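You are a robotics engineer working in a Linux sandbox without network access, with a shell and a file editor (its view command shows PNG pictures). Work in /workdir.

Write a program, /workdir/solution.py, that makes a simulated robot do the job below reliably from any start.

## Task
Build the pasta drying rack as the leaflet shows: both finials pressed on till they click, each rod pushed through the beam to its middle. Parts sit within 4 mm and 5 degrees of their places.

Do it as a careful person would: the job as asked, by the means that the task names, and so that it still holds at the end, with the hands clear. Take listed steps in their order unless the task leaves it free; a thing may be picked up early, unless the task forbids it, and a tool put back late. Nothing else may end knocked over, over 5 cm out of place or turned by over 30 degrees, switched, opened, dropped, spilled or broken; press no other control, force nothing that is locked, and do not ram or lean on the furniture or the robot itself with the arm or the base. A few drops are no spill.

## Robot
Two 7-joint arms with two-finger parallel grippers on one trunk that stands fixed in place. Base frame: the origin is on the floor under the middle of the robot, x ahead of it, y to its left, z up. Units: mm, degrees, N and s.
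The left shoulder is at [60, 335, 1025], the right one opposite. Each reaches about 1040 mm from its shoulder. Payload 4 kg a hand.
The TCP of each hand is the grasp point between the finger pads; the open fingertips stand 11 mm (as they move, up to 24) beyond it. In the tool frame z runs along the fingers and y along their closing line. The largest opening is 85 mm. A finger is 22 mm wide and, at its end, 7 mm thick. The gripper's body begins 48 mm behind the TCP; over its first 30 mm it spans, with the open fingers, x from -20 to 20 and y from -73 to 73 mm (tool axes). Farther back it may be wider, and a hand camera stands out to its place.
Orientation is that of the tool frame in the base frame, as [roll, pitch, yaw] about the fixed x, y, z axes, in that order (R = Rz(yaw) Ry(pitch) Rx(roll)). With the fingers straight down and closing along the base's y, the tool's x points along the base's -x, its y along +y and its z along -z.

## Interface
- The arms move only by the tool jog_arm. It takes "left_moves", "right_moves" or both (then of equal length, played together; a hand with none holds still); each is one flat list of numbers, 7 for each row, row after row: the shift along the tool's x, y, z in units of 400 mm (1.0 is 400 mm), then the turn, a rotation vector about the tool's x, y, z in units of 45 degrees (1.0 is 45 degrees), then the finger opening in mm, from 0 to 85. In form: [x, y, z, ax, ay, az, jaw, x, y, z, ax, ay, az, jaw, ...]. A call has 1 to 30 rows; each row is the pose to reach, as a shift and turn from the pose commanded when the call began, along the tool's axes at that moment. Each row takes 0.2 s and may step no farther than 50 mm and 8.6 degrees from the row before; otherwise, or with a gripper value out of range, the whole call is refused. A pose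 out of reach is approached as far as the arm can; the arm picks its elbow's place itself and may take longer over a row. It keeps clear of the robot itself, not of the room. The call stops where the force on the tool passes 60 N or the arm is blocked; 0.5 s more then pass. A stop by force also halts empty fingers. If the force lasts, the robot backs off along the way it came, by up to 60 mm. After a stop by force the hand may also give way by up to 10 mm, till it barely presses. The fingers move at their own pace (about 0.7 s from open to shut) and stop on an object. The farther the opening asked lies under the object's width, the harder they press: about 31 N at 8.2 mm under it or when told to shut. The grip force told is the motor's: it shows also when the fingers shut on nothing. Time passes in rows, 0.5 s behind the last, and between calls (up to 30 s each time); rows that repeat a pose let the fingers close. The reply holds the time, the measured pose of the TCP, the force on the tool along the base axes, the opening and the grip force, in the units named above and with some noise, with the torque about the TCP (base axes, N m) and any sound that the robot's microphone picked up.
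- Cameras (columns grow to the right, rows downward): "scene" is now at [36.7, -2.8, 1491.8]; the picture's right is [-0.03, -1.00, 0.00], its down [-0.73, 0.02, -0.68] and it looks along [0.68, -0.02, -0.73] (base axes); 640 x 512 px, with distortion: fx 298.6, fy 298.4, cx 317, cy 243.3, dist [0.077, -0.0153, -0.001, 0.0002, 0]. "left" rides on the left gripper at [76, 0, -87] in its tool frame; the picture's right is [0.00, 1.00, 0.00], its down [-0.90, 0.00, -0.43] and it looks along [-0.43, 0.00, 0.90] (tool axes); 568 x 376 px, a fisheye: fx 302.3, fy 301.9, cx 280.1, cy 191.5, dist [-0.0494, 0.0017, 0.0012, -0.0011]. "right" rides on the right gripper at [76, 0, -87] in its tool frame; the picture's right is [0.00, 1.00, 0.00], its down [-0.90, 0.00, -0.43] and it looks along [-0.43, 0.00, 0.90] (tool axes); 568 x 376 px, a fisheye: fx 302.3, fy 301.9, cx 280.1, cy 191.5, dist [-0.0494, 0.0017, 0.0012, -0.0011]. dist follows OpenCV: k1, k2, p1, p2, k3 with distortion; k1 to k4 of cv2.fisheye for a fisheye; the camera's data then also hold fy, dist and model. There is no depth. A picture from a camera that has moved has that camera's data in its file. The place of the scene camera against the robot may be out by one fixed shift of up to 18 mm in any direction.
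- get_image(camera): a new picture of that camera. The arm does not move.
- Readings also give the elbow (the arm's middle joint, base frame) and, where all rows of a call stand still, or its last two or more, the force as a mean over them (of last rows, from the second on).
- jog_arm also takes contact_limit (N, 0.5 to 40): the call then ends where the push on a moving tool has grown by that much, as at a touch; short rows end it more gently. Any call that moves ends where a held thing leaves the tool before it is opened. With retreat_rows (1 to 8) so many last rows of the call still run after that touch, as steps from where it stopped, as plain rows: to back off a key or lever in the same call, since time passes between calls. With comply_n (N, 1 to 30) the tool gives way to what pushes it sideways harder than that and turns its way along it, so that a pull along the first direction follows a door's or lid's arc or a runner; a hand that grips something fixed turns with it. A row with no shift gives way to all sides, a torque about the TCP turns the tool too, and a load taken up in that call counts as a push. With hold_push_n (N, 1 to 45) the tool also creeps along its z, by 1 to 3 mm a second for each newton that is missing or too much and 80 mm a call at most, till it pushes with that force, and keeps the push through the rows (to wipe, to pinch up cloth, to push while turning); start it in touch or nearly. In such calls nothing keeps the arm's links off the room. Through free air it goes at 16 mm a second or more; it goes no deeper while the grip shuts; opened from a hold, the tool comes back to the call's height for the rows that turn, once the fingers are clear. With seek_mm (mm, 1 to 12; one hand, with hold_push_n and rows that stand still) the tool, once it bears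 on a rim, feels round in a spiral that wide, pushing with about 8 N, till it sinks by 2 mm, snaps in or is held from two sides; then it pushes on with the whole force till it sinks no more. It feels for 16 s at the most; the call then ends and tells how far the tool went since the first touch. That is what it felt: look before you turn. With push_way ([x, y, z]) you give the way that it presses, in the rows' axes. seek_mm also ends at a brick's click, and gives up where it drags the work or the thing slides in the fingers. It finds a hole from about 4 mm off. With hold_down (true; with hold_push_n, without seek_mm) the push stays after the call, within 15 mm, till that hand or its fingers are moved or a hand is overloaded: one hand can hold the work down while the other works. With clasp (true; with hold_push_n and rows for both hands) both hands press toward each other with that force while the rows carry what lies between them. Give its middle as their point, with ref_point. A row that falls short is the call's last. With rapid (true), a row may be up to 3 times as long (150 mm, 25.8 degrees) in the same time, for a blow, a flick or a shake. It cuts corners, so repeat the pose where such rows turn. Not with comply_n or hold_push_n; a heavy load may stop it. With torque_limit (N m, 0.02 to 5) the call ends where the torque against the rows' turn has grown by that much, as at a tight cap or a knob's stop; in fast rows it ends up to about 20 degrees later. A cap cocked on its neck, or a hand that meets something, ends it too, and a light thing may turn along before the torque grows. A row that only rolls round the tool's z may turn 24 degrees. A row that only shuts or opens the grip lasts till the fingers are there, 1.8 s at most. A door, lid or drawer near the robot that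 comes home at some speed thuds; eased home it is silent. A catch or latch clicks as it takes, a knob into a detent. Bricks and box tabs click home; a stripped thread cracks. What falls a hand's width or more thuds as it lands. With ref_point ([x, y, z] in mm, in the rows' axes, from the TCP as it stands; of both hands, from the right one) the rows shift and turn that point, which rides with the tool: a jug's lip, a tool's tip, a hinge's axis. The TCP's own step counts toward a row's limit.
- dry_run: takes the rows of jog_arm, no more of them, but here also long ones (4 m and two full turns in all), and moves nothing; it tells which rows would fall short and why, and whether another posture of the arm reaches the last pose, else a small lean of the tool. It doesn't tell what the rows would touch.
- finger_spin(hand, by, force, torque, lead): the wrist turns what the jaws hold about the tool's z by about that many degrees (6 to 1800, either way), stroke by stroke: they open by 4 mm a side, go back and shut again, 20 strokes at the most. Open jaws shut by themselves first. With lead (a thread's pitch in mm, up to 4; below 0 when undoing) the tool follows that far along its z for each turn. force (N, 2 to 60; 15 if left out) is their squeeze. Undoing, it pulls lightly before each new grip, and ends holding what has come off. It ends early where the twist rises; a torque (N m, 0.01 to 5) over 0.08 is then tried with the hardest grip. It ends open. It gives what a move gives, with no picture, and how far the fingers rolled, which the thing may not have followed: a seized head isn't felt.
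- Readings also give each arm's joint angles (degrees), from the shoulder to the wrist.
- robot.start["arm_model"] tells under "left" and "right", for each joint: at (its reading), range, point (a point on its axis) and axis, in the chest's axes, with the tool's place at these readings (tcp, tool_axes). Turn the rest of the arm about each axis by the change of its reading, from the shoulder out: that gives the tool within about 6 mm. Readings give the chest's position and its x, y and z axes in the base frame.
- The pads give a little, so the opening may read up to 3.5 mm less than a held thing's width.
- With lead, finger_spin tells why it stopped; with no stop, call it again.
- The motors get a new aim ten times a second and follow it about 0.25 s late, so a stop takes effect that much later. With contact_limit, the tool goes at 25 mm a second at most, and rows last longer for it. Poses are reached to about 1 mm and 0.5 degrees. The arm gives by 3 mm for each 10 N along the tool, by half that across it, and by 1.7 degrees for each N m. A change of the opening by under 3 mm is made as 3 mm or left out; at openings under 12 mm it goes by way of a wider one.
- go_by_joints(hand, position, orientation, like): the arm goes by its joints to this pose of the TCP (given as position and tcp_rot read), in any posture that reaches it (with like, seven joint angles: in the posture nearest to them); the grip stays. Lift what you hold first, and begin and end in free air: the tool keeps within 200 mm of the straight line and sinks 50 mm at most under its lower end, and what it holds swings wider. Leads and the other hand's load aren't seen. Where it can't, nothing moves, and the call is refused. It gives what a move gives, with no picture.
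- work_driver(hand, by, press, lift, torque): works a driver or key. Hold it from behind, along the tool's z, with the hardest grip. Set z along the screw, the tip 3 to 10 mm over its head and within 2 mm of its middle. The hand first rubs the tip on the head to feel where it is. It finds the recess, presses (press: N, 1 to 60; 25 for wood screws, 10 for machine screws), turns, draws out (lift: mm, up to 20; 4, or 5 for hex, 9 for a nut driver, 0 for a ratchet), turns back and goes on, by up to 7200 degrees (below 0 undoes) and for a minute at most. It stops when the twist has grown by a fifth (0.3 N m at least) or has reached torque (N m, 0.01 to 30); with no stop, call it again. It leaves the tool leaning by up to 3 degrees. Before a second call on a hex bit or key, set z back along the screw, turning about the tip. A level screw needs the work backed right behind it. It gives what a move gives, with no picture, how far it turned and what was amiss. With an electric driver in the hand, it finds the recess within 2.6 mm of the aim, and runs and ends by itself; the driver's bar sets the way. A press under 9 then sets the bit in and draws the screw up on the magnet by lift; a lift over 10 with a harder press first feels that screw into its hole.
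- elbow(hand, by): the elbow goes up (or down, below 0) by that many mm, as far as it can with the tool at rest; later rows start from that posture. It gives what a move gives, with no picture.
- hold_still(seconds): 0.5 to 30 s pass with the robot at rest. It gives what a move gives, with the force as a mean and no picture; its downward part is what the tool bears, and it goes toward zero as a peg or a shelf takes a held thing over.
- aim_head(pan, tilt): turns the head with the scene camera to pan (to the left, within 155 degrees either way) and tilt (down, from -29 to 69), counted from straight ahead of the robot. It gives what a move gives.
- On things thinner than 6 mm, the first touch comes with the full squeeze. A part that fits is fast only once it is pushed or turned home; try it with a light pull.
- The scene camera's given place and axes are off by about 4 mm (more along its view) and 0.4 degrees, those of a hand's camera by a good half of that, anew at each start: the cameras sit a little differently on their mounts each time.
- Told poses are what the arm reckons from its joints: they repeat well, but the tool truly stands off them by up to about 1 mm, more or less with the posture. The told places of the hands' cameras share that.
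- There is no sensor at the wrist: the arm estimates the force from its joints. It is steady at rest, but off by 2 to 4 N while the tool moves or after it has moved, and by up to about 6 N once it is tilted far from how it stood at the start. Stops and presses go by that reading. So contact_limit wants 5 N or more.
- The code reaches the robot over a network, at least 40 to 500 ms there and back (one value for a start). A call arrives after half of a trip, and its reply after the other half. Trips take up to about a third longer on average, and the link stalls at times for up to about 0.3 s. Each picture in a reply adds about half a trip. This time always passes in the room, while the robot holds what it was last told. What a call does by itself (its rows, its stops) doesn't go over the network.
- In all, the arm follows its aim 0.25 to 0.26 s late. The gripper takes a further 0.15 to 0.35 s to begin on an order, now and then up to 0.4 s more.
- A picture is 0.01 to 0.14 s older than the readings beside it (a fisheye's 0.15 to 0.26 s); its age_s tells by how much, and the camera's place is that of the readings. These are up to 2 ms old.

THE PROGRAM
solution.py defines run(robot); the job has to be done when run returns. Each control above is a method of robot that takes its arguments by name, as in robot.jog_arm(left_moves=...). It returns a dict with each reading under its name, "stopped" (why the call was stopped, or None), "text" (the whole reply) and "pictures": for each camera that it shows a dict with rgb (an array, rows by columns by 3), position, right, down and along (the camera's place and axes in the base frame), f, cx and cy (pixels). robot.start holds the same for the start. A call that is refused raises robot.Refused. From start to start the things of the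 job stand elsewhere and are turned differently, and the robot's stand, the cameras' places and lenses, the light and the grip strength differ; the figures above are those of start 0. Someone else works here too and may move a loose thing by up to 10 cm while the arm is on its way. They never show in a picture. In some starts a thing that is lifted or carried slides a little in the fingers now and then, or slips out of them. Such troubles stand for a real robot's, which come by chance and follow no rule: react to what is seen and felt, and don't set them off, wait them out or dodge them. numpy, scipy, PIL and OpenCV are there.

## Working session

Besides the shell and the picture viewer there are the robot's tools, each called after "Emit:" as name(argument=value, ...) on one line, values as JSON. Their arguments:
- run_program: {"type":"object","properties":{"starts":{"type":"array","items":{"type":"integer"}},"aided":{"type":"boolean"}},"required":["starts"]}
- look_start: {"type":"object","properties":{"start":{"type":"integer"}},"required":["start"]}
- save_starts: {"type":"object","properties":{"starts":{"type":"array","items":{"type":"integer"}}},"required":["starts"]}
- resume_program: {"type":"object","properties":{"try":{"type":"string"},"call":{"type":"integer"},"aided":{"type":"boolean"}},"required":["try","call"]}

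Start 0 reads:
t: 0.0
left_position: [431.5, 157.3, 1087.0]
left_tcp_rot: [-179.9, 0.0, 180.0]
left_force: [0.0, 0.0, 0.0]
left_wrist_torque: [0.0, 0.0, 0.0]
left_width: 85.3
left_finger_force: 0.0
left_joint angles: [4.4, 15.5, -27.4, 82.7, 7.0, 83.6, 148.2]
left_elbow: [170.1, 327.9, 1431.1]
right_position: [301.0, -580.1, 1087.2]
right_tcp_rot: [180.0, 0.1, -180.0]
right_force: [0.0, 0.0, 0.0]
right_wrist_torque: [0.0, 0.0, 0.0]
right_width: 85.3
right_finger_force: 0.1
right_joint angles: [-40.6, 4.8, 6.3, 93.9, -0.6, 81.3, -133.0]
right_elbow: [84.1, -357.1, 1443.8]
chest position: [-0.1, 0.1, 1025.0]
chest axes: [[1.0, 0.0, 0.0], [0.0, 1.0, 0.0], [0.0, 0.0, 1.0]]
head pan, tilt: [-1.7, 47.1]
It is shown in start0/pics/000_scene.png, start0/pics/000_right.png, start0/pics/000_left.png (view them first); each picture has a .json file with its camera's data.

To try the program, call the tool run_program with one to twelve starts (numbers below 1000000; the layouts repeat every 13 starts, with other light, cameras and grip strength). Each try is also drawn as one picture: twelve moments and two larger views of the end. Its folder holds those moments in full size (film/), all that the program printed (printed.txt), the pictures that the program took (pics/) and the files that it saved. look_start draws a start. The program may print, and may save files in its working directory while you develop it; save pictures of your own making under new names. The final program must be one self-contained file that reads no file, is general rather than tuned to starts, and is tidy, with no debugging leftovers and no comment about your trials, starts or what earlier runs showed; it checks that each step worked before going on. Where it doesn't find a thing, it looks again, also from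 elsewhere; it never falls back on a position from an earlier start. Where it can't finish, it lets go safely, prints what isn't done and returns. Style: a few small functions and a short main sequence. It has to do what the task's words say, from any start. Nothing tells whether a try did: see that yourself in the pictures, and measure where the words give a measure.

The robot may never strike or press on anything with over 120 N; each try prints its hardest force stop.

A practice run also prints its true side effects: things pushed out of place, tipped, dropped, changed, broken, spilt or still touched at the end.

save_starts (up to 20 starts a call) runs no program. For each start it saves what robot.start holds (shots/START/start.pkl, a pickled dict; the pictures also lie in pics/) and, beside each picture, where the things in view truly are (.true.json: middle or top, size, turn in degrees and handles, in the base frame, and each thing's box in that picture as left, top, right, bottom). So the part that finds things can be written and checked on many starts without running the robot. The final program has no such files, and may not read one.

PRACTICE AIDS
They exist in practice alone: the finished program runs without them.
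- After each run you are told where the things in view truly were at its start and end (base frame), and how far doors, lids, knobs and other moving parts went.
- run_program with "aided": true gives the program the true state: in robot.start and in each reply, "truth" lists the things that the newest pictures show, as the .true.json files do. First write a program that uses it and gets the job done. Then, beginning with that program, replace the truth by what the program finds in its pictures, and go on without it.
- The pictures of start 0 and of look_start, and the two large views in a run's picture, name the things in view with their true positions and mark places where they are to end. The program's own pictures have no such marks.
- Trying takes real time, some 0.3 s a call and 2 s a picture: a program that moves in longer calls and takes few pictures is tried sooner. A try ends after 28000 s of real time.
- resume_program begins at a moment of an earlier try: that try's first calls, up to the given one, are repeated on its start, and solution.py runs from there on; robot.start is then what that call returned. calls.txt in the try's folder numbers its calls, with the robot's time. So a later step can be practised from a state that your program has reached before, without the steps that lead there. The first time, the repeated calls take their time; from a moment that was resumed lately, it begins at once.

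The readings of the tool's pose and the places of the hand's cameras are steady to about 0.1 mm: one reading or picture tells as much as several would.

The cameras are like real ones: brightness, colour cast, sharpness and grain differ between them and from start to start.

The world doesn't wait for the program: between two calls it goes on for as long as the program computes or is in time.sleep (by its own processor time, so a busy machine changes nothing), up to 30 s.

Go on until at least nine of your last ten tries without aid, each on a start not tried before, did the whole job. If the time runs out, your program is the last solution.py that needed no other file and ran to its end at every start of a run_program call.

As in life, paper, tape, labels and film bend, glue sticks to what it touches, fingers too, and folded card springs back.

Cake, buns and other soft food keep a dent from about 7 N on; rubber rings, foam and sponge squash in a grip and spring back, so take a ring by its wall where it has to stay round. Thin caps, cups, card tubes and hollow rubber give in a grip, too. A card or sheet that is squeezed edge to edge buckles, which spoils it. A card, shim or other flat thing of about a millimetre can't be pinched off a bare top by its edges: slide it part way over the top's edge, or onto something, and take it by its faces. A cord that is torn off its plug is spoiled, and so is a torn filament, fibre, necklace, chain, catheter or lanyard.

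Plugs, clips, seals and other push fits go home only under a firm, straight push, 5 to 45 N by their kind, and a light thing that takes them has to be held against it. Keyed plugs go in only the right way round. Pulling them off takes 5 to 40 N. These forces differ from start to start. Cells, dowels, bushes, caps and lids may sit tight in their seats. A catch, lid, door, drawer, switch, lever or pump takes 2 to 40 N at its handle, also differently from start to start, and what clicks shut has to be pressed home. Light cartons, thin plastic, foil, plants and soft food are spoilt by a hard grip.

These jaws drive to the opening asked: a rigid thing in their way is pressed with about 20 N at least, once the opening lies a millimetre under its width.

```bash
cd /workdir; ls -laR . | head -50; cat start0/pics/*.json; nproc; free -g; python3 -c "import cv2, scipy, numpy; print(cv2.__version__, scipy.__version__, numpy.__version__)"
```

```text
.:
total 16
drwxr-xr-x  4 agent agent 4096 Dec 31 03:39 .
drwxr-xr-x 22 root  root  4096 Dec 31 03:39 ..
drwxr-xr-x  2 agent agent 4096 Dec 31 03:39 pics
drwxr-xr-x  3 agent agent 4096 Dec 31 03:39 start0

./pics:
total 8
drwxr-xr-x 2 agent agent 4096 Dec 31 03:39 .
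drwxr-xr-x 4 agent agent 4096 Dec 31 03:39 ..

./start0:
total 12
drwxr-xr-x 3 agent agent 4096 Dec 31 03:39 .
drwxr-xr-x 4 agent agent 4096 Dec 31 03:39 ..
drwxr-xr-x 2 agent agent 4096 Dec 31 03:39 pics

./start0/pics:
total 1120
drwxr-xr-x 2 agent agent   4096 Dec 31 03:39 .
drwxr-xr-x 3 agent agent   4096 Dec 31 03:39 ..
-rw-r--r-- 1 agent agent    268 Jan  1  1970 000_left.json
-rw-r--r-- 1 agent agent 313854 Jan  1  1970 000_left.png
-rw-r--r-- 1 agent agent    271 Jan  1  1970 000_right.json
-rw-r--r-- 1 agent agent 364633 Jan  1  1970 000_right.png
-rw-r--r-- 1 agent agent    271 Jan  1  1970 000_scene.json
-rw-r--r-- 1 agent agent 440997 Jan  1  1970 000_scene.png
{"position": [355.5, 157.0, 1174.0], "right": [-0.0023, 1.0, -0.0], "down": [0.9028, 0.0021, 0.4301], "along": [0.4301, 0.0009, -0.9028], "f": 302.3, "cx": 280.1, "cy": 191.5, "fy": 301.9, "dist": [-0.0494, 0.0017, 0.0012, -0.0011], "model": "fisheye", "age_s": 0.195}{"position": [226.3, -579.7, 1173.9], "right": [-0.0023, 1.0, 0.0013], "down": [0.9019, 0.0015, 0.4317], "along": [0.4317, 0.0022, -0.9019], "f": 302.3, "cx": 280.1, "cy": 191.5, "fy": 301.9, "dist": [-0.0494, 0.0017, 0.0012, -0.0011], "model": "fisheye", "age_s": 0.179}{"position": [36.7, -2.8, 1491.8], "right": [-0.0297, -0.9996, 0.0], "down": [-0.7323, 0.0217, -0.6806], "along": [0.6803, -0.0202, -0.7326], "f": 298.6, "cx": 317.0, "cy": 243.3, "fy": 298.4, "dist": [0.077, -0.0153, -0.001, 0.0002, 0], "model": "radial", "age_s": 0.05}2
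               total        used        free      shared  buff/cache   available
Mem:               3           0           3           0           0           3
Swap:              0           0           0
4.12.0 1.16.1 2.3.5
```

View /workdir/start0/pics/000_scene.png

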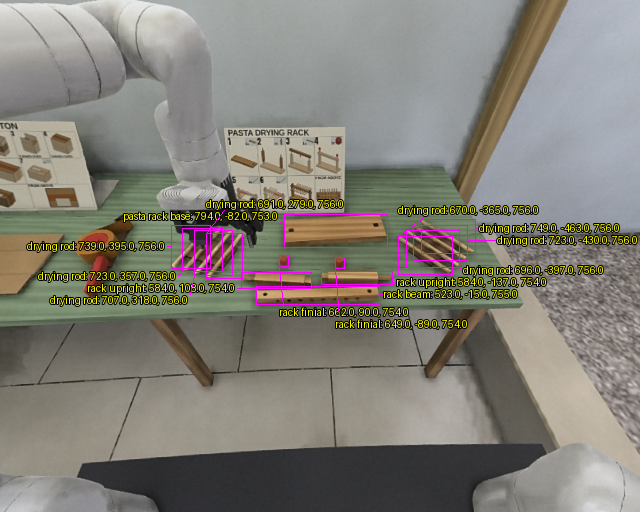

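View /workdir/start0/pics/000_right.png

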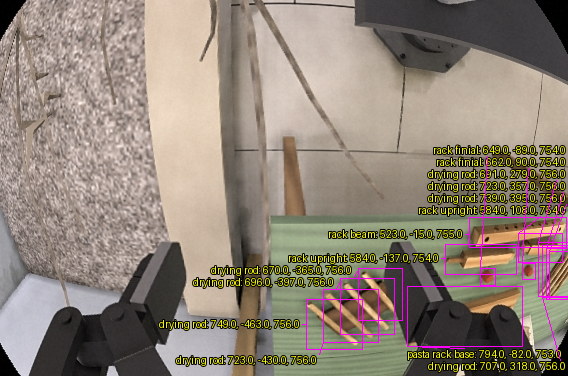

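View /workdir/start0/pics/000_left.png

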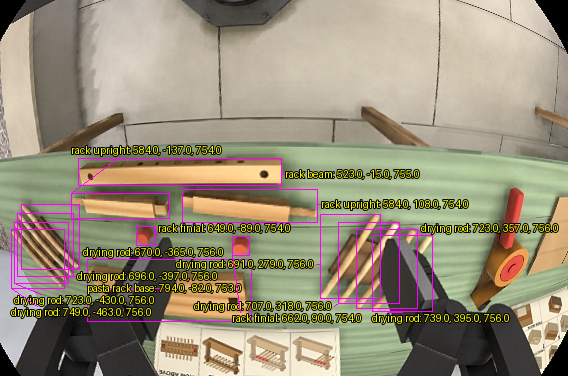

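Emit:
save_starts(starts=[0,1,2,3,4,5,6,7,8,9,10,11,12])

```text
shots/0: start.pkl, pics/000_scene.true.json, pics/000_right.true.json, pics/000_left.true.json
shots/1: start.pkl, pics/000_scene.true.json, pics/000_right.true.json, pics/000_left.true.json
shots/2: start.pkl, pics/000_scene.true.json, pics/000_right.true.json, pics/000_left.true.json
shots/3: start.pkl, pics/000_scene.true.json, pics/000_right.true.json, pics/000_left.true.json
shots/4: start.pkl, pics/000_scene.true.json, pics/000_right.true.json, pics/000_left.true.json
shots/5: start.pkl, pics/000_scene.true.json, pics/000_right.true.json, pics/000_left.true.json
shots/6: start.pkl, pics/000_scene.true.json, pics/000_right.true.json, pics/000_left.true.json
shots/7: start.pkl, pics/000_scene.true.json, pics/000_right.true.json, pics/000_left.true.json
shots/8: start.pkl, pics/000_scene.true.json, pics/000_right.true.json, pics/000_left.true.json
shots/9: start.pkl, pics/000_scene.true.json, pics/000_right.true.json, pics/000_left.true.json
shots/10: start.pkl, pics/000_scene.true.json, pics/000_right.true.json, pics/000_left.true.json
shots/11: start.pkl, pics/000_scene.true.json, pics/000_right.true.json, pics/000_left.true.json
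shots/12: start.pkl, pics/000_scene.true.json, pics/000_right.true.json, pics/000_left.true.json
```

```bash
cd /workdir; ls -R shots | head -30; cat shots/0/pics/*scene*.true.json; python3 -c "
import pickle
d=pickle.load(open('shots/0/start.pkl','rb'))
for k,v in d.items():
    if k!='pictures': print(k,':',v)
"
```

```text
shots:
0
1
10
11
12
2
3
4
5
6
7
8
9

shots/0:
pics
start.pkl

shots/0/pics:
000_left.json
000_left.png
000_left.true.json
000_right.json
000_right.png
000_right.true.json
000_scene.json
000_scene.png
000_scene.true.json

{"time_s": 0.0, "things": [{"name": "pasta rack base", "centre": [794.0, -82.0, 753.0], "size": [350.0, 110.0, 27.0], "yaw": -87.0, "tilt": 0, "foot_top_z": [740.0, 767.0], "box": [284, 214, 387, 247]}, {"name": "rack upright", "centre": [584.0, 108.0, 754.0], "size": [28.0, 28.0, 215.0], "yaw": -97.0, "tilt": 90, "foot_top_z": [740.0, 768.0], "box": [241, 272, 311, 288]}, {"name": "rack upright", "centre": [584.0, -137.0, 754.0], "size": [28.0, 28.0, 215.0], "yaw": -92.0, "tilt": 90, "foot_top_z": [740.0, 768.0], "box": [321, 271, 392, 284]}, {"name": "rack beam", "centre": [523.0, -15.0, 755.0], "size": [350.0, 28.0, 30.0], "yaw": 90.0, "tilt": 0, "foot_top_z": [740.0, 770.0], "box": [256, 286, 379, 304]}, {"name": "drying rod", "centre": [739.0, 395.0, 756.0], "size": [12.0, 12.0, 200.0], "yaw": -112.0, "tilt": 90, "foot_top_z": [750.0, 762.0], "box": [171, 225, 210, 268]}, {"name": "drying rod", "centre": [723.0, 357.0, 756.0], "size": [12.0, 12.0, 200.0], "yaw": -112.0, "tilt": 90, "foot_top_z": [750.0, 762.0], "box": [182, 228, 222, 271]}, {"name": "drying rod", "centre": [707.0, 318.0, 756.0], "size": [12.0, 12.0, 200.0], "yaw": -112.0, "tilt": 90, "foot_top_z": [750.0, 762.0], "box": [194, 230, 232, 275]}, {"name": "drying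 rod", "centre": [691.0, 279.0, 756.0], "size": [12.0, 12.0, 200.0], "yaw": -112.0, "tilt": 90, "foot_top_z": [750.0, 762.0], "box": [206, 233, 242, 278]}, {"name": "drying rod", "centre": [670.0, -365.0, 756.0], "size": [12.0, 12.0, 200.0], "yaw": -51.0, "tilt": 90, "foot_top_z": [750.0, 762.0], "box": [398, 236, 452, 274]}, {"name": "drying rod", "centre": [696.0, -397.0, 756.0], "size": [12.0, 12.0, 200.0], "yaw": -51.0, "tilt": 90, "foot_top_z": [750.0, 762.0], "box": [406, 230, 459, 267]}, {"name": "drying rod", "centre": [723.0, -430.0, 756.0], "size": [12.0, 12.0, 200.0], "yaw": -51.0, "tilt": 90, "foot_top_z": [750.0, 762.0], "box": [413, 225, 467, 260]}, {"name": "drying rod", "centre": [749.0, -463.0, 756.0], "size": [12.0, 12.0, 200.0], "yaw": -51.0, "tilt": 90, "foot_top_z": [750.0, 762.0], "box": [421, 219, 475, 253]}, {"name": "rack finial", "centre": [662.0, 90.0, 754.0], "size": [28.0, 28.0, 28.0], "yaw": -144.0, "tilt": 0, "foot_top_z": [740.0, 767.0], "box": [279, 255, 288, 266]}, {"name": "rack finial", "centre": [649.0, -89.0, 754.0], "size": [28.0, 28.0, 28.0], "yaw": -161.0, "tilt": 0, "foot_top_z": [740.0, 767.0], "box": [335, 257, 344, 268]}]}stopped : None
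text : t: 0.0
left_position: [431.5, 157.3, 1087.0]
left_tcp_rot: [-179.9, 0.0, 180.0]
left_force: [0.0, 0.0, 0.0]
left_wrist_torque: [0.0, 0.0, 0.0]
left_width: 85.3
left_finger_force: 0.0
left_joint angles: [4.4, 15.5, -27.4, 82.7, 7.0, 83.6, 148.2]
left_elbow: [170.1, 327.9, 1431.1]
right_position: [301.0, -580.1, 1087.2]
right_tcp_rot: [180.0, 0.1, -180.0]
right_force: [0.0, 0.0, 0.0]
right_wrist_torque: [0.0, 0.0, 0.0]
right_width: 85.3
right_finger_force: 0.1
right_joint angles: [-40.6, 4.8, 6.3, 93.9, -0.6, 81.3, -133.0]
right_elbow: [84.1, -357.1, 1443.8]
chest position: [-0.1, 0.1, 1025.0]
chest axes: [[1.0, 0.0, 0.0], [0.0, 1.0, 0.0], [0.0, 0.0, 1.0]]
head pan, tilt: [-1.7, 47.1]
t : 0.0
left_position : [431.5, 157.3, 1087.0]
left_tcp_rot : [-179.9, 0.0, 180.0]
left_force : [0.0, 0.0, 0.0]
left_wrist_torque : [0.0, 0.0, 0.0]
left_width : 85.3
left_finger_force : 0.0
left_joint angles : [4.4, 15.5, -27.4, 82.7, 7.0, 83.6, 148.2]
left_elbow : [170.1, 327.9, 1431.1]
right_position : [301.0, -580.1, 1087.2]
right_tcp_rot : [180.0, 0.1, -180.0]
right_force : [0.0, 0.0, 0.0]
right_wrist_torque : [0.0, 0.0, 0.0]
right_width : 85.3
right_finger_force : 0.1
right_joint angles : [-40.6, 4.8, 6.3, 93.9, -0.6, 81.3, -133.0]
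right_elbow : [84.1, -357.1, 1443.8]
chest position : [-0.1, 0.1, 1025.0]
chest axes : [[1.0, 0.0, 0.0], [0.0, 1.0, 0.0], [0.0, 0.0, 1.0]]
head pan, tilt : [-1.7, 47.1]
arm_model : {'left': {'at': [4.38, 15.48, -27.44, 82.68, 7.05, 83.56, 148.25], 'range': [[-175.0, 175.0], [-126.0, 126.0], [-175.0, 175.0], [2.0, 145.0], [-175.0, 175.0], [-117.0, 117.0], [-175.0, 175.0]], 'point': [[60.0, 330.0, -128.4], [60.4, 335.4, 0.0], [116.9, 337.4, 202.7], [169.6, 327.7, 406.3], [342.5, 213.3, 383.7], [431.9, 157.7, 371.8], [431.7, 157.4, 204.3]], 'axis': [[0.0, 0.0, -1.0], [0.0763, 0.9971, 0.0], [0.2661, -0.0204, 0.9637], [0.5106, 0.851, -0.123], [0.8448, -0.5231, -0.1122], [0.5263, 0.8503, -0.0011], [-0.0007, -0.0009, -1.0]], 'slides': [False, False, False, False, False, False, False], 'tcp': [431.6, 157.3, 62.3], 'tool_axes': [[-1.0, 0.0001, 0.0007], [0.0001, 1.0, -0.0009], [-0.0007, -0.0009, -1.0]]}, 'right': {'at': [-40.62, 4.78, 6.29, 93.9, -0.58, 81.3, -133.03], 'range': [[-175.0, 175.0], [-126.0, 126.0], [-175.0, 175.0], [2.0, 145.0], [-175.0, 175.0], [-117.0, 117.0], [-175.0, 175.0]], 'point': [[60.0, -330.0, -128.4], [56.5, -334.1, 0.0], [65.7, -350.3, 209.6], [83.6, -357.4, 419.2], [228.9, -503.7, 387.8], [300.5, -580.1, 371.9], [300.9, -580.0, 204.4]], 'axis': [[0.0, 0.0, 1.0], [0.651, 0.7591, 0.0], [-0.0633, 0.0543, -0.9965], [0.73, 0.6834, -0.0091], [-0.6747, 0.7226, 0.1504], [0.731, 0.6823, 0.0009], [-0.0013, 0.0001, 1.0]], 'slides': [False, False, False, False, False, False, False], 'tcp': [301.0, -580.0, 62.4], 'tool_axes': [[-1.0, 0.0, -0.0013], [0.0, 1.0, -0.0001], [0.0013, -0.0001, -1.0]]}}
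```

```bash
cd /workdir; python3 -c "
import json,pickle
for s in range(13):
    d=pickle.load(open(f'shots/{s}/start.pkl','rb'))
    print('START',s,d['left_position'],d['right_position'],d['head pan, tilt'],d['chest position'])
    seen={}
    for c in ['scene','left','right']:
        for t in json.load(open(f'shots/{s}/pics/000_{c}.true.json'))['things']:
            seen[(t['name'],tuple(t['centre']))]=t
    for t in seen.values():
        print('   ',t['name'],t['centre'],t['size'],t['yaw'],t['tilt'],t['foot_top_z'], {k:v for k,v in t.items() if k not in ('name','centre','size','yaw','tilt','foot_top_z','box')})
"
python3 -c "
import cv2,numpy as np
ims=[cv2.imread(f'shots/{s}/pics/000_scene.png') for s in range(13)]
cv2.imwrite('pics/m1.png',np.vstack([np.hstack(ims[0:3]),np.hstack(ims[3:6])]))
cv2.imwrite('pics/m2.png',np.vstack([np.hstack(ims[6:9]),np.hstack(ims[9:12])]))
im=ims[0][115:225,215:355]
cv2.imwrite('pics/leaf.png',cv2.resize(im,None,fx=7,fy=7,interpolation=cv2.INTER_CUBIC))
"
```

```text
START 0 [431.5, 157.3, 1087.0] [301.0, -580.1, 1087.2] [-1.7, 47.1] [-0.1, 0.1, 1025.0]
    pasta rack base [794.0, -82.0, 753.0] [350.0, 110.0, 27.0] -87.0 0 [740.0, 767.0] {}
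    rack upright [584.0, 108.0, 754.0] [28.0, 28.0, 215.0] -97.0 90 [740.0, 768.0] {}
    rack upright [584.0, -137.0, 754.0] [28.0, 28.0, 215.0] -92.0 90 [740.0, 768.0] {}
    rack beam [523.0, -15.0, 755.0] [350.0, 28.0, 30.0] 90.0 0 [740.0, 770.0] {}
    drying rod [739.0, 395.0, 756.0] [12.0, 12.0, 200.0] -112.0 90 [750.0, 762.0] {}
    drying rod [723.0, 357.0, 756.0] [12.0, 12.0, 200.0] -112.0 90 [750.0, 762.0] {}
    drying rod [707.0, 318.0, 756.0] [12.0, 12.0, 200.0] -112.0 90 [750.0, 762.0] {}
    drying rod [691.0, 279.0, 756.0] [12.0, 12.0, 200.0] -112.0 90 [750.0, 762.0] {}
    drying rod [670.0, -365.0, 756.0] [12.0, 12.0, 200.0] -51.0 90 [750.0, 762.0] {}
    drying rod [696.0, -397.0, 756.0] [12.0, 12.0, 200.0] -51.0 90 [750.0, 762.0] {}
    drying rod [723.0, -430.0, 756.0] [12.0, 12.0, 200.0] -51.0 90 [750.0, 762.0] {}
    drying rod [749.0, -463.0, 756.0] [12.0, 12.0, 200.0] -51.0 90 [750.0, 762.0] {}
    rack finial [662.0, 90.0, 754.0] [28.0, 28.0, 28.0] -144.0 0 [740.0, 767.0] {}
    rack finial [649.0, -89.0, 754.0] [28.0, 28.0, 28.0] -161.0 0 [740.0, 767.0] {}
START 1 [505.4, 200.6, 1009.2] [420.0, -186.7, 1091.5] [-3.3, 52.2] [-0.0, -0.2, 1024.7]
    pasta rack base [806.0, -45.0, 753.0] [350.0, 110.0, 27.0] 75.0 0 [740.0, 767.0] {}
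    rack upright [596.0, 33.0, 754.0] [28.0, 28.0, 215.0] -100.0 90 [740.0, 768.0] {}
    rack upright [609.0, -210.0, 754.0] [28.0, 28.0, 215.0] -82.0 90 [740.0, 768.0] {}
    rack beam [670.0, -117.0, 755.0] [350.0, 28.0, 30.0] -91.0 0 [740.0, 770.0] {}
    drying rod [654.0, 348.0, 756.0] [12.0, 12.0, 200.0] -64.0 90 [750.0, 762.0] {}
    drying rod [673.0, 310.0, 756.0] [12.0, 12.0, 200.0] -64.0 90 [750.0, 762.0] {}
    drying rod [691.0, 273.0, 756.0] [12.0, 12.0, 200.0] -64.0 90 [750.0, 762.0] {}
    drying rod [710.0, 235.0, 756.0] [12.0, 12.0, 200.0] -64.0 90 [750.0, 762.0] {}
    drying rod [762.0, -378.0, 756.0] [12.0, 12.0, 200.0] -106.0 90 [750.0, 762.0] {}
    drying rod [750.0, -418.0, 756.0] [12.0, 12.0, 200.0] -106.0 90 [750.0, 762.0] {}
    drying rod [738.0, -458.0, 756.0] [12.0, 12.0, 200.0] -106.0 90 [750.0, 762.0] {}
    drying rod [727.0, -499.0, 756.0] [12.0, 12.0, 200.0] -106.0 90 [750.0, 762.0] {}
    rack finial [524.0, 151.0, 754.0] [28.0, 28.0, 28.0] -162.0 0 [740.0, 767.0] {}
    rack finial [608.0, -352.0, 754.0] [28.0, 28.0, 28.0] -152.0 0 [740.0, 767.0] {}
    rod rest [682.0, 291.0, 746.0] [158.0, 90.0, 13.0] -64.0 0 [740.0, 753.0] {}
START 2 [493.8, 226.8, 999.6] [518.3, -163.3, 1034.2] [-3.4, 39.6] [0.1, 0.0, 1024.9]
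    pasta rack base [786.0, 11.0, 753.0] [350.0, 110.0, 27.0] -95.0 0 [740.0, 767.0] {}
    rack upright [580.0, 111.0, 754.0] [28.0, 28.0, 215.0] -90.0 90 [740.0, 768.0] {}
    rack upright [571.0, -125.0, 754.0] [28.0, 28.0, 215.0] -88.0 90 [740.0, 768.0] {}
    rack beam [656.0, 4.0, 755.0] [350.0, 28.0, 30.0] -97.0 0 [740.0, 770.0] {}
    drying rod [654.0, 387.0, 756.0] [12.0, 12.0, 200.0] -65.0 90 [750.0, 762.0] {}
    drying rod [671.0, 349.0, 756.0] [12.0, 12.0, 200.0] -65.0 90 [750.0, 762.0] {}
    drying rod [689.0, 311.0, 756.0] [12.0, 12.0, 200.0] -65.0 90 [750.0, 762.0] {}
    drying rod [706.0, 273.0, 756.0] [12.0, 12.0, 200.0] -65.0 90 [750.0, 762.0] {}
    drying rod [747.0, -325.0, 756.0] [12.0, 12.0, 200.0] -82.0 90 [750.0, 762.0] {}
    drying rod [753.0, -367.0, 756.0] [12.0, 12.0, 200.0] -82.0 90 [750.0, 762.0] {}
    drying rod [759.0, -409.0, 756.0] [12.0, 12.0, 200.0] -82.0 90 [750.0, 762.0] {}
    drying rod [764.0, -450.0, 756.0] [12.0, 12.0, 200.0] -82.0 90 [750.0, 762.0] {}
    rack finial [532.0, 36.0, 754.0] [28.0, 28.0, 28.0] 162.0 0 [740.0, 767.0] {}
    rack finial [519.0, -56.0, 754.0] [28.0, 28.0, 28.0] 128.0 0 [740.0, 767.0] {}
    rod rest [680.0, 330.0, 746.0] [158.0, 90.0, 13.0] -65.0 0 [740.0, 753.0] {}
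    rod rest [756.0, -388.0, 746.0] [158.0, 90.0, 13.0] -82.0 0 [740.0, 753.0] {}
START 3 [491.5, 231.4, 1004.1] [476.3, -261.7, 1078.6] [3.7, 58.1] [0.0, -0.1, 1024.6]
    pasta rack base [787.0, -65.0, 753.0] [350.0, 110.0, 27.0] -87.0 0 [740.0, 767.0] {}
    rack upright [570.0, 132.0, 754.0] [28.0, 28.0, 215.0] -86.0 90 [740.0, 768.0] {}
    rack upright [578.0, -133.0, 754.0] [28.0, 28.0, 215.0] -93.0 90 [740.0, 768.0] {}
    rack beam [638.0, -83.0, 755.0] [350.0, 28.0, 30.0] -87.0 0 [740.0, 770.0] {}
    drying rod [732.0, 402.0, 756.0] [12.0, 12.0, 200.0] -87.0 90 [750.0, 762.0] {}
    drying rod [734.0, 360.0, 756.0] [12.0, 12.0, 200.0] -87.0 90 [750.0, 762.0] {}
    drying rod [736.0, 318.0, 756.0] [12.0, 12.0, 200.0] -87.0 90 [750.0, 762.0] {}
    drying rod [738.0, 276.0, 756.0] [12.0, 12.0, 200.0] -87.0 90 [750.0, 762.0] {}
    drying rod [716.0, -327.0, 756.0] [12.0, 12.0, 200.0] -106.0 90 [750.0, 762.0] {}
    drying rod [704.0, -368.0, 756.0] [12.0, 12.0, 200.0] -106.0 90 [750.0, 762.0] {}
    drying rod [692.0, -408.0, 756.0] [12.0, 12.0, 200.0] -106.0 90 [750.0, 762.0] {}
    drying rod [680.0, -448.0, 756.0] [12.0, 12.0, 200.0] -106.0 90 [750.0, 762.0] {}
    rack finial [684.0, 139.0, 754.0] [28.0, 28.0, 28.0] -162.0 0 [740.0, 767.0] {}
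    rack finial [521.0, -202.0, 754.0] [28.0, 28.0, 28.0] -2.0 0 [740.0, 767.0] {}
    rod rest [735.0, 339.0, 746.0] [158.0, 90.0, 13.0] -87.0 0 [740.0, 753.0] {}
    rod rest [698.0, -388.0, 746.0] [158.0, 90.0, 13.0] -106.0 0 [740.0, 753.0] {}
START 4 [315.4, 566.5, 1081.7] [432.1, -157.6, 1076.7] [-8.2, 57.2] [0.1, 0.2, 1024.7]
    pasta rack base [795.0, -35.0, 753.0] [350.0, 110.0, 27.0] -107.0 0 [740.0, 767.0] {}
    rack upright [574.0, 82.0, 754.0] [28.0, 28.0, 215.0] -83.0 90 [740.0, 768.0] {}
    rack upright [563.0, -213.0, 754.0] [28.0, 28.0, 215.0] -87.0 90 [740.0, 768.0] {}
    rack beam [652.0, -14.0, 755.0] [350.0, 28.0, 30.0] -88.0 0 [740.0, 770.0] {}
    drying rod [765.0, 381.0, 756.0] [12.0, 12.0, 200.0] -91.0 90 [750.0, 762.0] {}
    drying rod [765.0, 339.0, 756.0] [12.0, 12.0, 200.0] -91.0 90 [750.0, 762.0] {}
    drying rod [764.0, 297.0, 756.0] [12.0, 12.0, 200.0] -91.0 90 [750.0, 762.0] {}
    drying rod [764.0, 255.0, 756.0] [12.0, 12.0, 200.0] -91.0 90 [750.0, 762.0] {}
    drying rod [752.0, -290.0, 756.0] [12.0, 12.0, 200.0] -80.0 90 [750.0, 762.0] {}
    drying rod [760.0, -332.0, 756.0] [12.0, 12.0, 200.0] -80.0 90 [750.0, 762.0] {}
    drying rod [767.0, -373.0, 756.0] [12.0, 12.0, 200.0] -80.0 90 [750.0, 762.0] {}
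    drying rod [775.0, -414.0, 756.0] [12.0, 12.0, 200.0] -80.0 90 [750.0, 762.0] {}
    rack finial [511.0, 55.0, 754.0] [28.0, 28.0, 28.0] 124.0 0 [740.0, 767.0] {}
    rack finial [496.0, -280.0, 754.0] [28.0, 28.0, 28.0] 65.0 0 [740.0, 767.0] {}
START 5 [439.6, 136.1, 1054.7] [289.4, -589.2, 1090.4] [-6.5, 41.9] [0.1, 0.0, 1024.8]
    pasta rack base [830.0, -115.0, 753.0] [350.0, 110.0, 27.0] -94.0 0 [740.0, 767.0] {}
    rack upright [559.0, 96.0, 754.0] [28.0, 28.0, 215.0] -103.0 90 [740.0, 768.0] {}
    rack upright [529.0, -180.0, 754.0] [28.0, 28.0, 215.0] -88.0 90 [740.0, 768.0] {}
    rack beam [660.0, -100.0, 755.0] [350.0, 28.0, 30.0] -94.0 0 [740.0, 770.0] {}
    drying rod [735.0, 376.0, 756.0] [12.0, 12.0, 200.0] -79.0 90 [750.0, 762.0] {}
    drying rod [742.0, 334.0, 756.0] [12.0, 12.0, 200.0] -79.0 90 [750.0, 762.0] {}
    drying rod [750.0, 293.0, 756.0] [12.0, 12.0, 200.0] -79.0 90 [750.0, 762.0] {}
    drying rod [758.0, 252.0, 756.0] [12.0, 12.0, 200.0] -79.0 90 [750.0, 762.0] {}
    drying rod [746.0, -367.0, 756.0] [12.0, 12.0, 200.0] -73.0 90 [750.0, 762.0] {}
    drying rod [758.0, -407.0, 756.0] [12.0, 12.0, 200.0] -73.0 90 [750.0, 762.0] {}
    drying rod [770.0, -447.0, 756.0] [12.0, 12.0, 200.0] -73.0 90 [750.0, 762.0] {}
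    drying rod [782.0, -487.0, 756.0] [12.0, 12.0, 200.0] -73.0 90 [750.0, 762.0] {}
    rack finial [724.0, 72.0, 754.0] [28.0, 28.0, 28.0] -165.0 0 [740.0, 767.0] {}
    rack finial [718.0, -259.0, 754.0] [28.0, 28.0, 28.0] 8.0 0 [740.0, 767.0] {}
START 6 [421.2, 185.1, 1071.5] [482.6, -249.4, 1003.5] [-2.9, 46.0] [-0.1, -0.1, 1024.7]
    pasta rack base [772.0, -65.0, 753.0] [350.0, 110.0, 27.0] -102.0 0 [740.0, 767.0] {}
    rack upright [566.0, 126.0, 754.0] [28.0, 28.0, 215.0] -93.0 90 [740.0, 768.0] {}
    rack upright [568.0, -170.0, 754.0] [28.0, 28.0, 215.0] -94.0 90 [740.0, 768.0] {}
    rack beam [630.0, 7.0, 755.0] [350.0, 28.0, 30.0] -88.0 0 [740.0, 770.0] {}
    drying rod [665.0, 405.0, 756.0] [12.0, 12.0, 200.0] -96.0 90 [750.0, 762.0] {}
    drying rod [661.0, 364.0, 756.0] [12.0, 12.0, 200.0] -96.0 90 [750.0, 762.0] {}
    drying rod [656.0, 322.0, 756.0] [12.0, 12.0, 200.0] -96.0 90 [750.0, 762.0] {}
    drying rod [652.0, 280.0, 756.0] [12.0, 12.0, 200.0] -96.0 90 [750.0, 762.0] {}
    drying rod [727.0, -367.0, 756.0] [12.0, 12.0, 200.0] -55.0 90 [750.0, 762.0] {}
    drying rod [751.0, -401.0, 756.0] [12.0, 12.0, 200.0] -55.0 90 [750.0, 762.0] {}
    drying rod [775.0, -436.0, 756.0] [12.0, 12.0, 200.0] -55.0 90 [750.0, 762.0] {}
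    drying rod [799.0, -470.0, 756.0] [12.0, 12.0, 200.0] -55.0 90 [750.0, 762.0] {}
    rack finial [509.0, 147.0, 754.0] [28.0, 28.0, 28.0] 64.0 0 [740.0, 767.0] {}
    rack finial [619.0, -212.0, 754.0] [28.0, 28.0, 28.0] -93.0 0 [740.0, 767.0] {}
    rod rest [763.0, -419.0, 746.0] [158.0, 90.0, 13.0] -55.0 0 [740.0, 753.0] {}
    rod rest [658.0, 343.0, 746.0] [158.0, 90.0, 13.0] -96.0 0 [740.0, 753.0] {}
START 7 [450.8, 90.1, 1061.9] [470.8, -271.3, 1045.2] [-9.8, 46.8] [-0.1, 0.1, 1024.8]
    pasta rack base [831.0, -152.0, 753.0] [350.0, 110.0, 27.0] -82.0 0 [740.0, 767.0] {}
    rack upright [584.0, 1.0, 754.0] [28.0, 28.0, 215.0] -89.0 90 [740.0, 768.0] {}
    rack upright [591.0, -260.0, 754.0] [28.0, 28.0, 215.0] -85.0 90 [740.0, 768.0] {}
    rack beam [661.0, -188.0, 755.0] [350.0, 28.0, 30.0] -93.0 0 [740.0, 770.0] {}
    drying rod [664.0, 299.0, 756.0] [12.0, 12.0, 200.0] -70.0 90 [750.0, 762.0] {}
    drying rod [679.0, 259.0, 756.0] [12.0, 12.0, 200.0] -70.0 90 [750.0, 762.0] {}
    drying rod [693.0, 220.0, 756.0] [12.0, 12.0, 200.0] -70.0 90 [750.0, 762.0] {}
    drying rod [707.0, 180.0, 756.0] [12.0, 12.0, 200.0] -70.0 90 [750.0, 762.0] {}
    drying rod [689.0, -441.0, 756.0] [12.0, 12.0, 200.0] -112.0 90 [750.0, 762.0] {}
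    drying rod [674.0, -480.0, 756.0] [12.0, 12.0, 200.0] -112.0 90 [750.0, 762.0] {}
    drying rod [658.0, -519.0, 756.0] [12.0, 12.0, 200.0] -112.0 90 [750.0, 762.0] {}
    drying rod [643.0, -558.0, 756.0] [12.0, 12.0, 200.0] -112.0 90 [750.0, 762.0] {}
    rack finial [529.0, 14.0, 754.0] [28.0, 28.0, 28.0] -53.0 0 [740.0, 767.0] {}
    rack finial [525.0, -195.0, 754.0] [28.0, 28.0, 28.0] -7.0 0 [740.0, 767.0] {}
    rod rest [686.0, 239.0, 746.0] [158.0, 90.0, 13.0] -70.0 0 [740.0, 753.0] {}
    rod rest [666.0, -500.0, 746.0] [158.0, 90.0, 13.0] -112.0 0 [740.0, 753.0] {}
START 8 [494.3, 225.5, 1021.6] [486.6, -241.6, 1027.3] [-3.3, 42.9] [-0.0, 0.1, 1024.8]
    pasta rack base [829.0, 10.0, 753.0] [350.0, 110.0, 27.0] -79.0 0 [740.0, 767.0] {}
    rack upright [603.0, 144.0, 754.0] [28.0, 28.0, 215.0] -79.0 90 [740.0, 768.0] {}
    rack upright [634.0, -144.0, 754.0] [28.0, 28.0, 215.0] -83.0 90 [740.0, 768.0] {}
    rack beam [691.0, -24.0, 755.0] [350.0, 28.0, 30.0] -90.0 0 [740.0, 770.0] {}
    drying rod [748.0, 427.0, 756.0] [12.0, 12.0, 200.0] -78.0 90 [750.0, 762.0] {}
    drying rod [757.0, 386.0, 756.0] [12.0, 12.0, 200.0] -78.0 90 [750.0, 762.0] {}
    drying rod [765.0, 345.0, 756.0] [12.0, 12.0, 200.0] -78.0 90 [750.0, 762.0] {}
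    drying rod [774.0, 303.0, 756.0] [12.0, 12.0, 200.0] -78.0 90 [750.0, 762.0] {}
    drying rod [699.0, -342.0, 756.0] [12.0, 12.0, 200.0] -80.0 90 [750.0, 762.0] {}
    drying rod [707.0, -384.0, 756.0] [12.0, 12.0, 200.0] -80.0 90 [750.0, 762.0] {}
    drying rod [714.0, -425.0, 756.0] [12.0, 12.0, 200.0] -80.0 90 [750.0, 762.0] {}
    drying rod [721.0, -466.0, 756.0] [12.0, 12.0, 200.0] -80.0 90 [750.0, 762.0] {}
    rack finial [673.0, 213.0, 754.0] [28.0, 28.0, 28.0] -54.0 0 [740.0, 767.0] {}
    rack finial [764.0, -256.0, 754.0] [28.0, 28.0, 28.0] 22.0 0 [740.0, 767.0] {}
    rod rest [710.0, -404.0, 746.0] [158.0, 90.0, 13.0] -80.0 0 [740.0, 753.0] {}
    rod rest [761.0, 365.0, 746.0] [158.0, 90.0, 13.0] -78.0 0 [740.0, 753.0] {}
START 9 [472.7, 266.8, 1088.1] [439.2, -135.8, 1068.1] [-1.4, 49.3] [-0.1, 0.0, 1024.8]
    pasta rack base [792.0, 12.0, 753.0] [350.0, 110.0, 27.0] -71.0 0 [740.0, 767.0] {}
    rack upright [573.0, 146.0, 754.0] [28.0, 28.0, 215.0] -83.0 90 [740.0, 768.0] {}
    rack upright [548.0, -100.0, 754.0] [28.0, 28.0, 215.0] -93.0 90 [740.0, 768.0] {}
    rack beam [651.0, -19.0, 755.0] [350.0, 28.0, 30.0] -90.0 0 [740.0, 770.0] {}
    drying rod [681.0, 403.0, 756.0] [12.0, 12.0, 200.0] -61.0 90 [750.0, 762.0] {}
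    drying rod [702.0, 366.0, 756.0] [12.0, 12.0, 200.0] -61.0 90 [750.0, 762.0] {}
    drying rod [722.0, 330.0, 756.0] [12.0, 12.0, 200.0] -61.0 90 [750.0, 762.0] {}
    drying rod [743.0, 293.0, 756.0] [12.0, 12.0, 200.0] -61.0 90 [750.0, 762.0] {}
    drying rod [767.0, -332.0, 756.0] [12.0, 12.0, 200.0] -89.0 90 [750.0, 762.0] {}
    drying rod [767.0, -374.0, 756.0] [12.0, 12.0, 200.0] -89.0 90 [750.0, 762.0] {}
    drying rod [768.0, -416.0, 756.0] [12.0, 12.0, 200.0] -89.0 90 [750.0, 762.0] {}
    drying rod [768.0, -458.0, 756.0] [12.0, 12.0, 200.0] -89.0 90 [750.0, 762.0] {}
    rack finial [513.0, 210.0, 754.0] [28.0, 28.0, 28.0] -93.0 0 [740.0, 767.0] {}
    rack finial [854.0, -227.0, 754.0] [28.0, 28.0, 28.0] 7.0 0 [740.0, 767.0] {}
    rod rest [712.0, 348.0, 746.0] [158.0, 90.0, 13.0] -61.0 0 [740.0, 753.0] {}
START 10 [504.7, 202.1, 1012.6] [556.1, -347.5, 1010.2] [-16.8, 43.7] [-0.1, -0.2, 1024.9]
    pasta rack base [779.0, -64.0, 753.0] [350.0, 110.0, 27.0] 75.0 0 [740.0, 767.0] {}
    rack upright [558.0, -14.0, 754.0] [28.0, 28.0, 215.0] -88.0 90 [740.0, 768.0] {}
    rack upright [580.0, -251.0, 754.0] [28.0, 28.0, 215.0] -90.0 90 [740.0, 768.0] {}
    rack beam [628.0, -138.0, 755.0] [350.0, 28.0, 30.0] -90.0 0 [740.0, 770.0] {}
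    drying rod [653.0, 294.0, 756.0] [12.0, 12.0, 200.0] -90.0 90 [750.0, 762.0] {}
    drying rod [653.0, 252.0, 756.0] [12.0, 12.0, 200.0] -90.0 90 [750.0, 762.0] {}
    drying rod [652.0, 210.0, 756.0] [12.0, 12.0, 200.0] -90.0 90 [750.0, 762.0] {}
    drying rod [652.0, 168.0, 756.0] [12.0, 12.0, 200.0] -90.0 90 [750.0, 762.0] {}
    drying rod [651.0, -419.0, 756.0] [12.0, 12.0, 200.0] -72.0 90 [750.0, 762.0] {}
    drying rod [664.0, -459.0, 756.0] [12.0, 12.0, 200.0] -72.0 90 [750.0, 762.0] {}
    drying rod [677.0, -499.0, 756.0] [12.0, 12.0, 200.0] -72.0 90 [750.0, 762.0] {}
    drying rod [690.0, -539.0, 756.0] [12.0, 12.0, 200.0] -72.0 90 [750.0, 762.0] {}
    rack finial [643.0, 107.0, 754.0] [28.0, 28.0, 28.0] 53.0 0 [740.0, 767.0] {}
    rack finial [532.0, -186.0, 754.0] [28.0, 28.0, 28.0] -87.0 0 [740.0, 767.0] {}
    rod rest [652.0, 231.0, 746.0] [158.0, 90.0, 13.0] -90.0 0 [740.0, 753.0] {}
    rod rest [671.0, -479.0, 746.0] [158.0, 90.0, 13.0] -72.0 0 [740.0, 753.0] {}
START 11 [484.2, 248.3, 1004.3] [509.9, -186.9, 1019.8] [-3.7, 48.7] [0.1, 0.1, 1024.8]
    pasta rack base [790.0, 42.0, 753.0] [350.0, 110.0, 27.0] 102.0 0 [740.0, 767.0] {}
    rack upright [609.0, 127.0, 754.0] [28.0, 28.0, 215.0] -81.0 90 [740.0, 768.0] {}
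    rack upright [549.0, -159.0, 754.0] [28.0, 28.0, 215.0] -81.0 90 [740.0, 768.0] {}
    rack beam [670.0, 14.0, 755.0] [350.0, 28.0, 30.0] -90.0 0 [740.0, 770.0] {}
    drying rod [717.0, 420.0, 756.0] [12.0, 12.0, 200.0] -98.0 90 [750.0, 762.0] {}
    drying rod [711.0, 378.0, 756.0] [12.0, 12.0, 200.0] -98.0 90 [750.0, 762.0] {}
    drying rod [705.0, 337.0, 756.0] [12.0, 12.0, 200.0] -98.0 90 [750.0, 762.0] {}
    drying rod [699.0, 295.0, 756.0] [12.0, 12.0, 200.0] -98.0 90 [750.0, 762.0] {}
    drying rod [660.0, -319.0, 756.0] [12.0, 12.0, 200.0] -99.0 90 [750.0, 762.0] {}
    drying rod [653.0, -360.0, 756.0] [12.0, 12.0, 200.0] -99.0 90 [750.0, 762.0] {}
    drying rod [646.0, -402.0, 756.0] [12.0, 12.0, 200.0] -99.0 90 [750.0, 762.0] {}
    drying rod [639.0, -443.0, 756.0] [12.0, 12.0, 200.0] -99.0 90 [750.0, 762.0] {}
    rack finial [580.0, -13.0, 754.0] [28.0, 28.0, 28.0] -92.0 0 [740.0, 767.0] {}
    rack finial [816.0, -191.0, 754.0] [28.0, 28.0, 28.0] -102.0 0 [740.0, 767.0] {}
    rod rest [708.0, 357.0, 746.0] [158.0, 90.0, 13.0] -98.0 0 [740.0, 753.0] {}
    rod rest [650.0, -381.0, 746.0] [158.0, 90.0, 13.0] -99.0 0 [740.0, 753.0] {}
START 12 [168.2, 662.5, 1064.2] [370.9, 62.0, 1006.0] [53.0, 47.7] [0.0, -0.1, 1024.9]
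    pasta rack base [453.0, 621.0, 753.0] [350.0, 110.0, 27.0] -38.0 0 [740.0, 767.0] {}
    rack upright [260.0, 557.0, 754.0] [28.0, 28.0, 215.0] -50.0 90 [740.0, 768.0] {}
    rack upright [430.0, 384.0, 754.0] [28.0, 28.0, 215.0] -46.0 90 [740.0, 768.0] {}
    rack beam [440.0, 462.0, 755.0] [350.0, 28.0, 30.0] -44.0 0 [740.0, 770.0] {}
    drying rod [122.0, 844.0, 756.0] [12.0, 12.0, 200.0] -53.0 90 [750.0, 762.0] {}
    drying rod [148.0, 811.0, 756.0] [12.0, 12.0, 200.0] -53.0 90 [750.0, 762.0] {}
    drying rod [173.0, 777.0, 756.0] [12.0, 12.0, 200.0] -53.0 90 [750.0, 762.0] {}
    drying rod [199.0, 744.0, 756.0] [12.0, 12.0, 200.0] -53.0 90 [750.0, 762.0] {}
    drying rod [693.0, 403.0, 756.0] [12.0, 12.0, 200.0] -12.0 90 [750.0, 762.0] {}
    drying rod [734.0, 394.0, 756.0] [12.0, 12.0, 200.0] -12.0 90 [750.0, 762.0] {}
    drying rod [775.0, 385.0, 756.0] [12.0, 12.0, 200.0] -12.0 90 [750.0, 762.0] {}
    drying rod [816.0, 377.0, 756.0] [12.0, 12.0, 200.0] -12.0 90 [750.0, 762.0] {}
    rack finial [281.0, 451.0, 754.0] [28.0, 28.0, 28.0] 37.0 0 [740.0, 767.0] {}
    rack finial [491.0, 237.0, 754.0] [28.0, 28.0, 28.0] -143.0 0 [740.0, 767.0] {}
    rod rest [160.0, 794.0, 746.0] [158.0, 90.0, 13.0] -53.0 0 [740.0, 753.0] {}
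```

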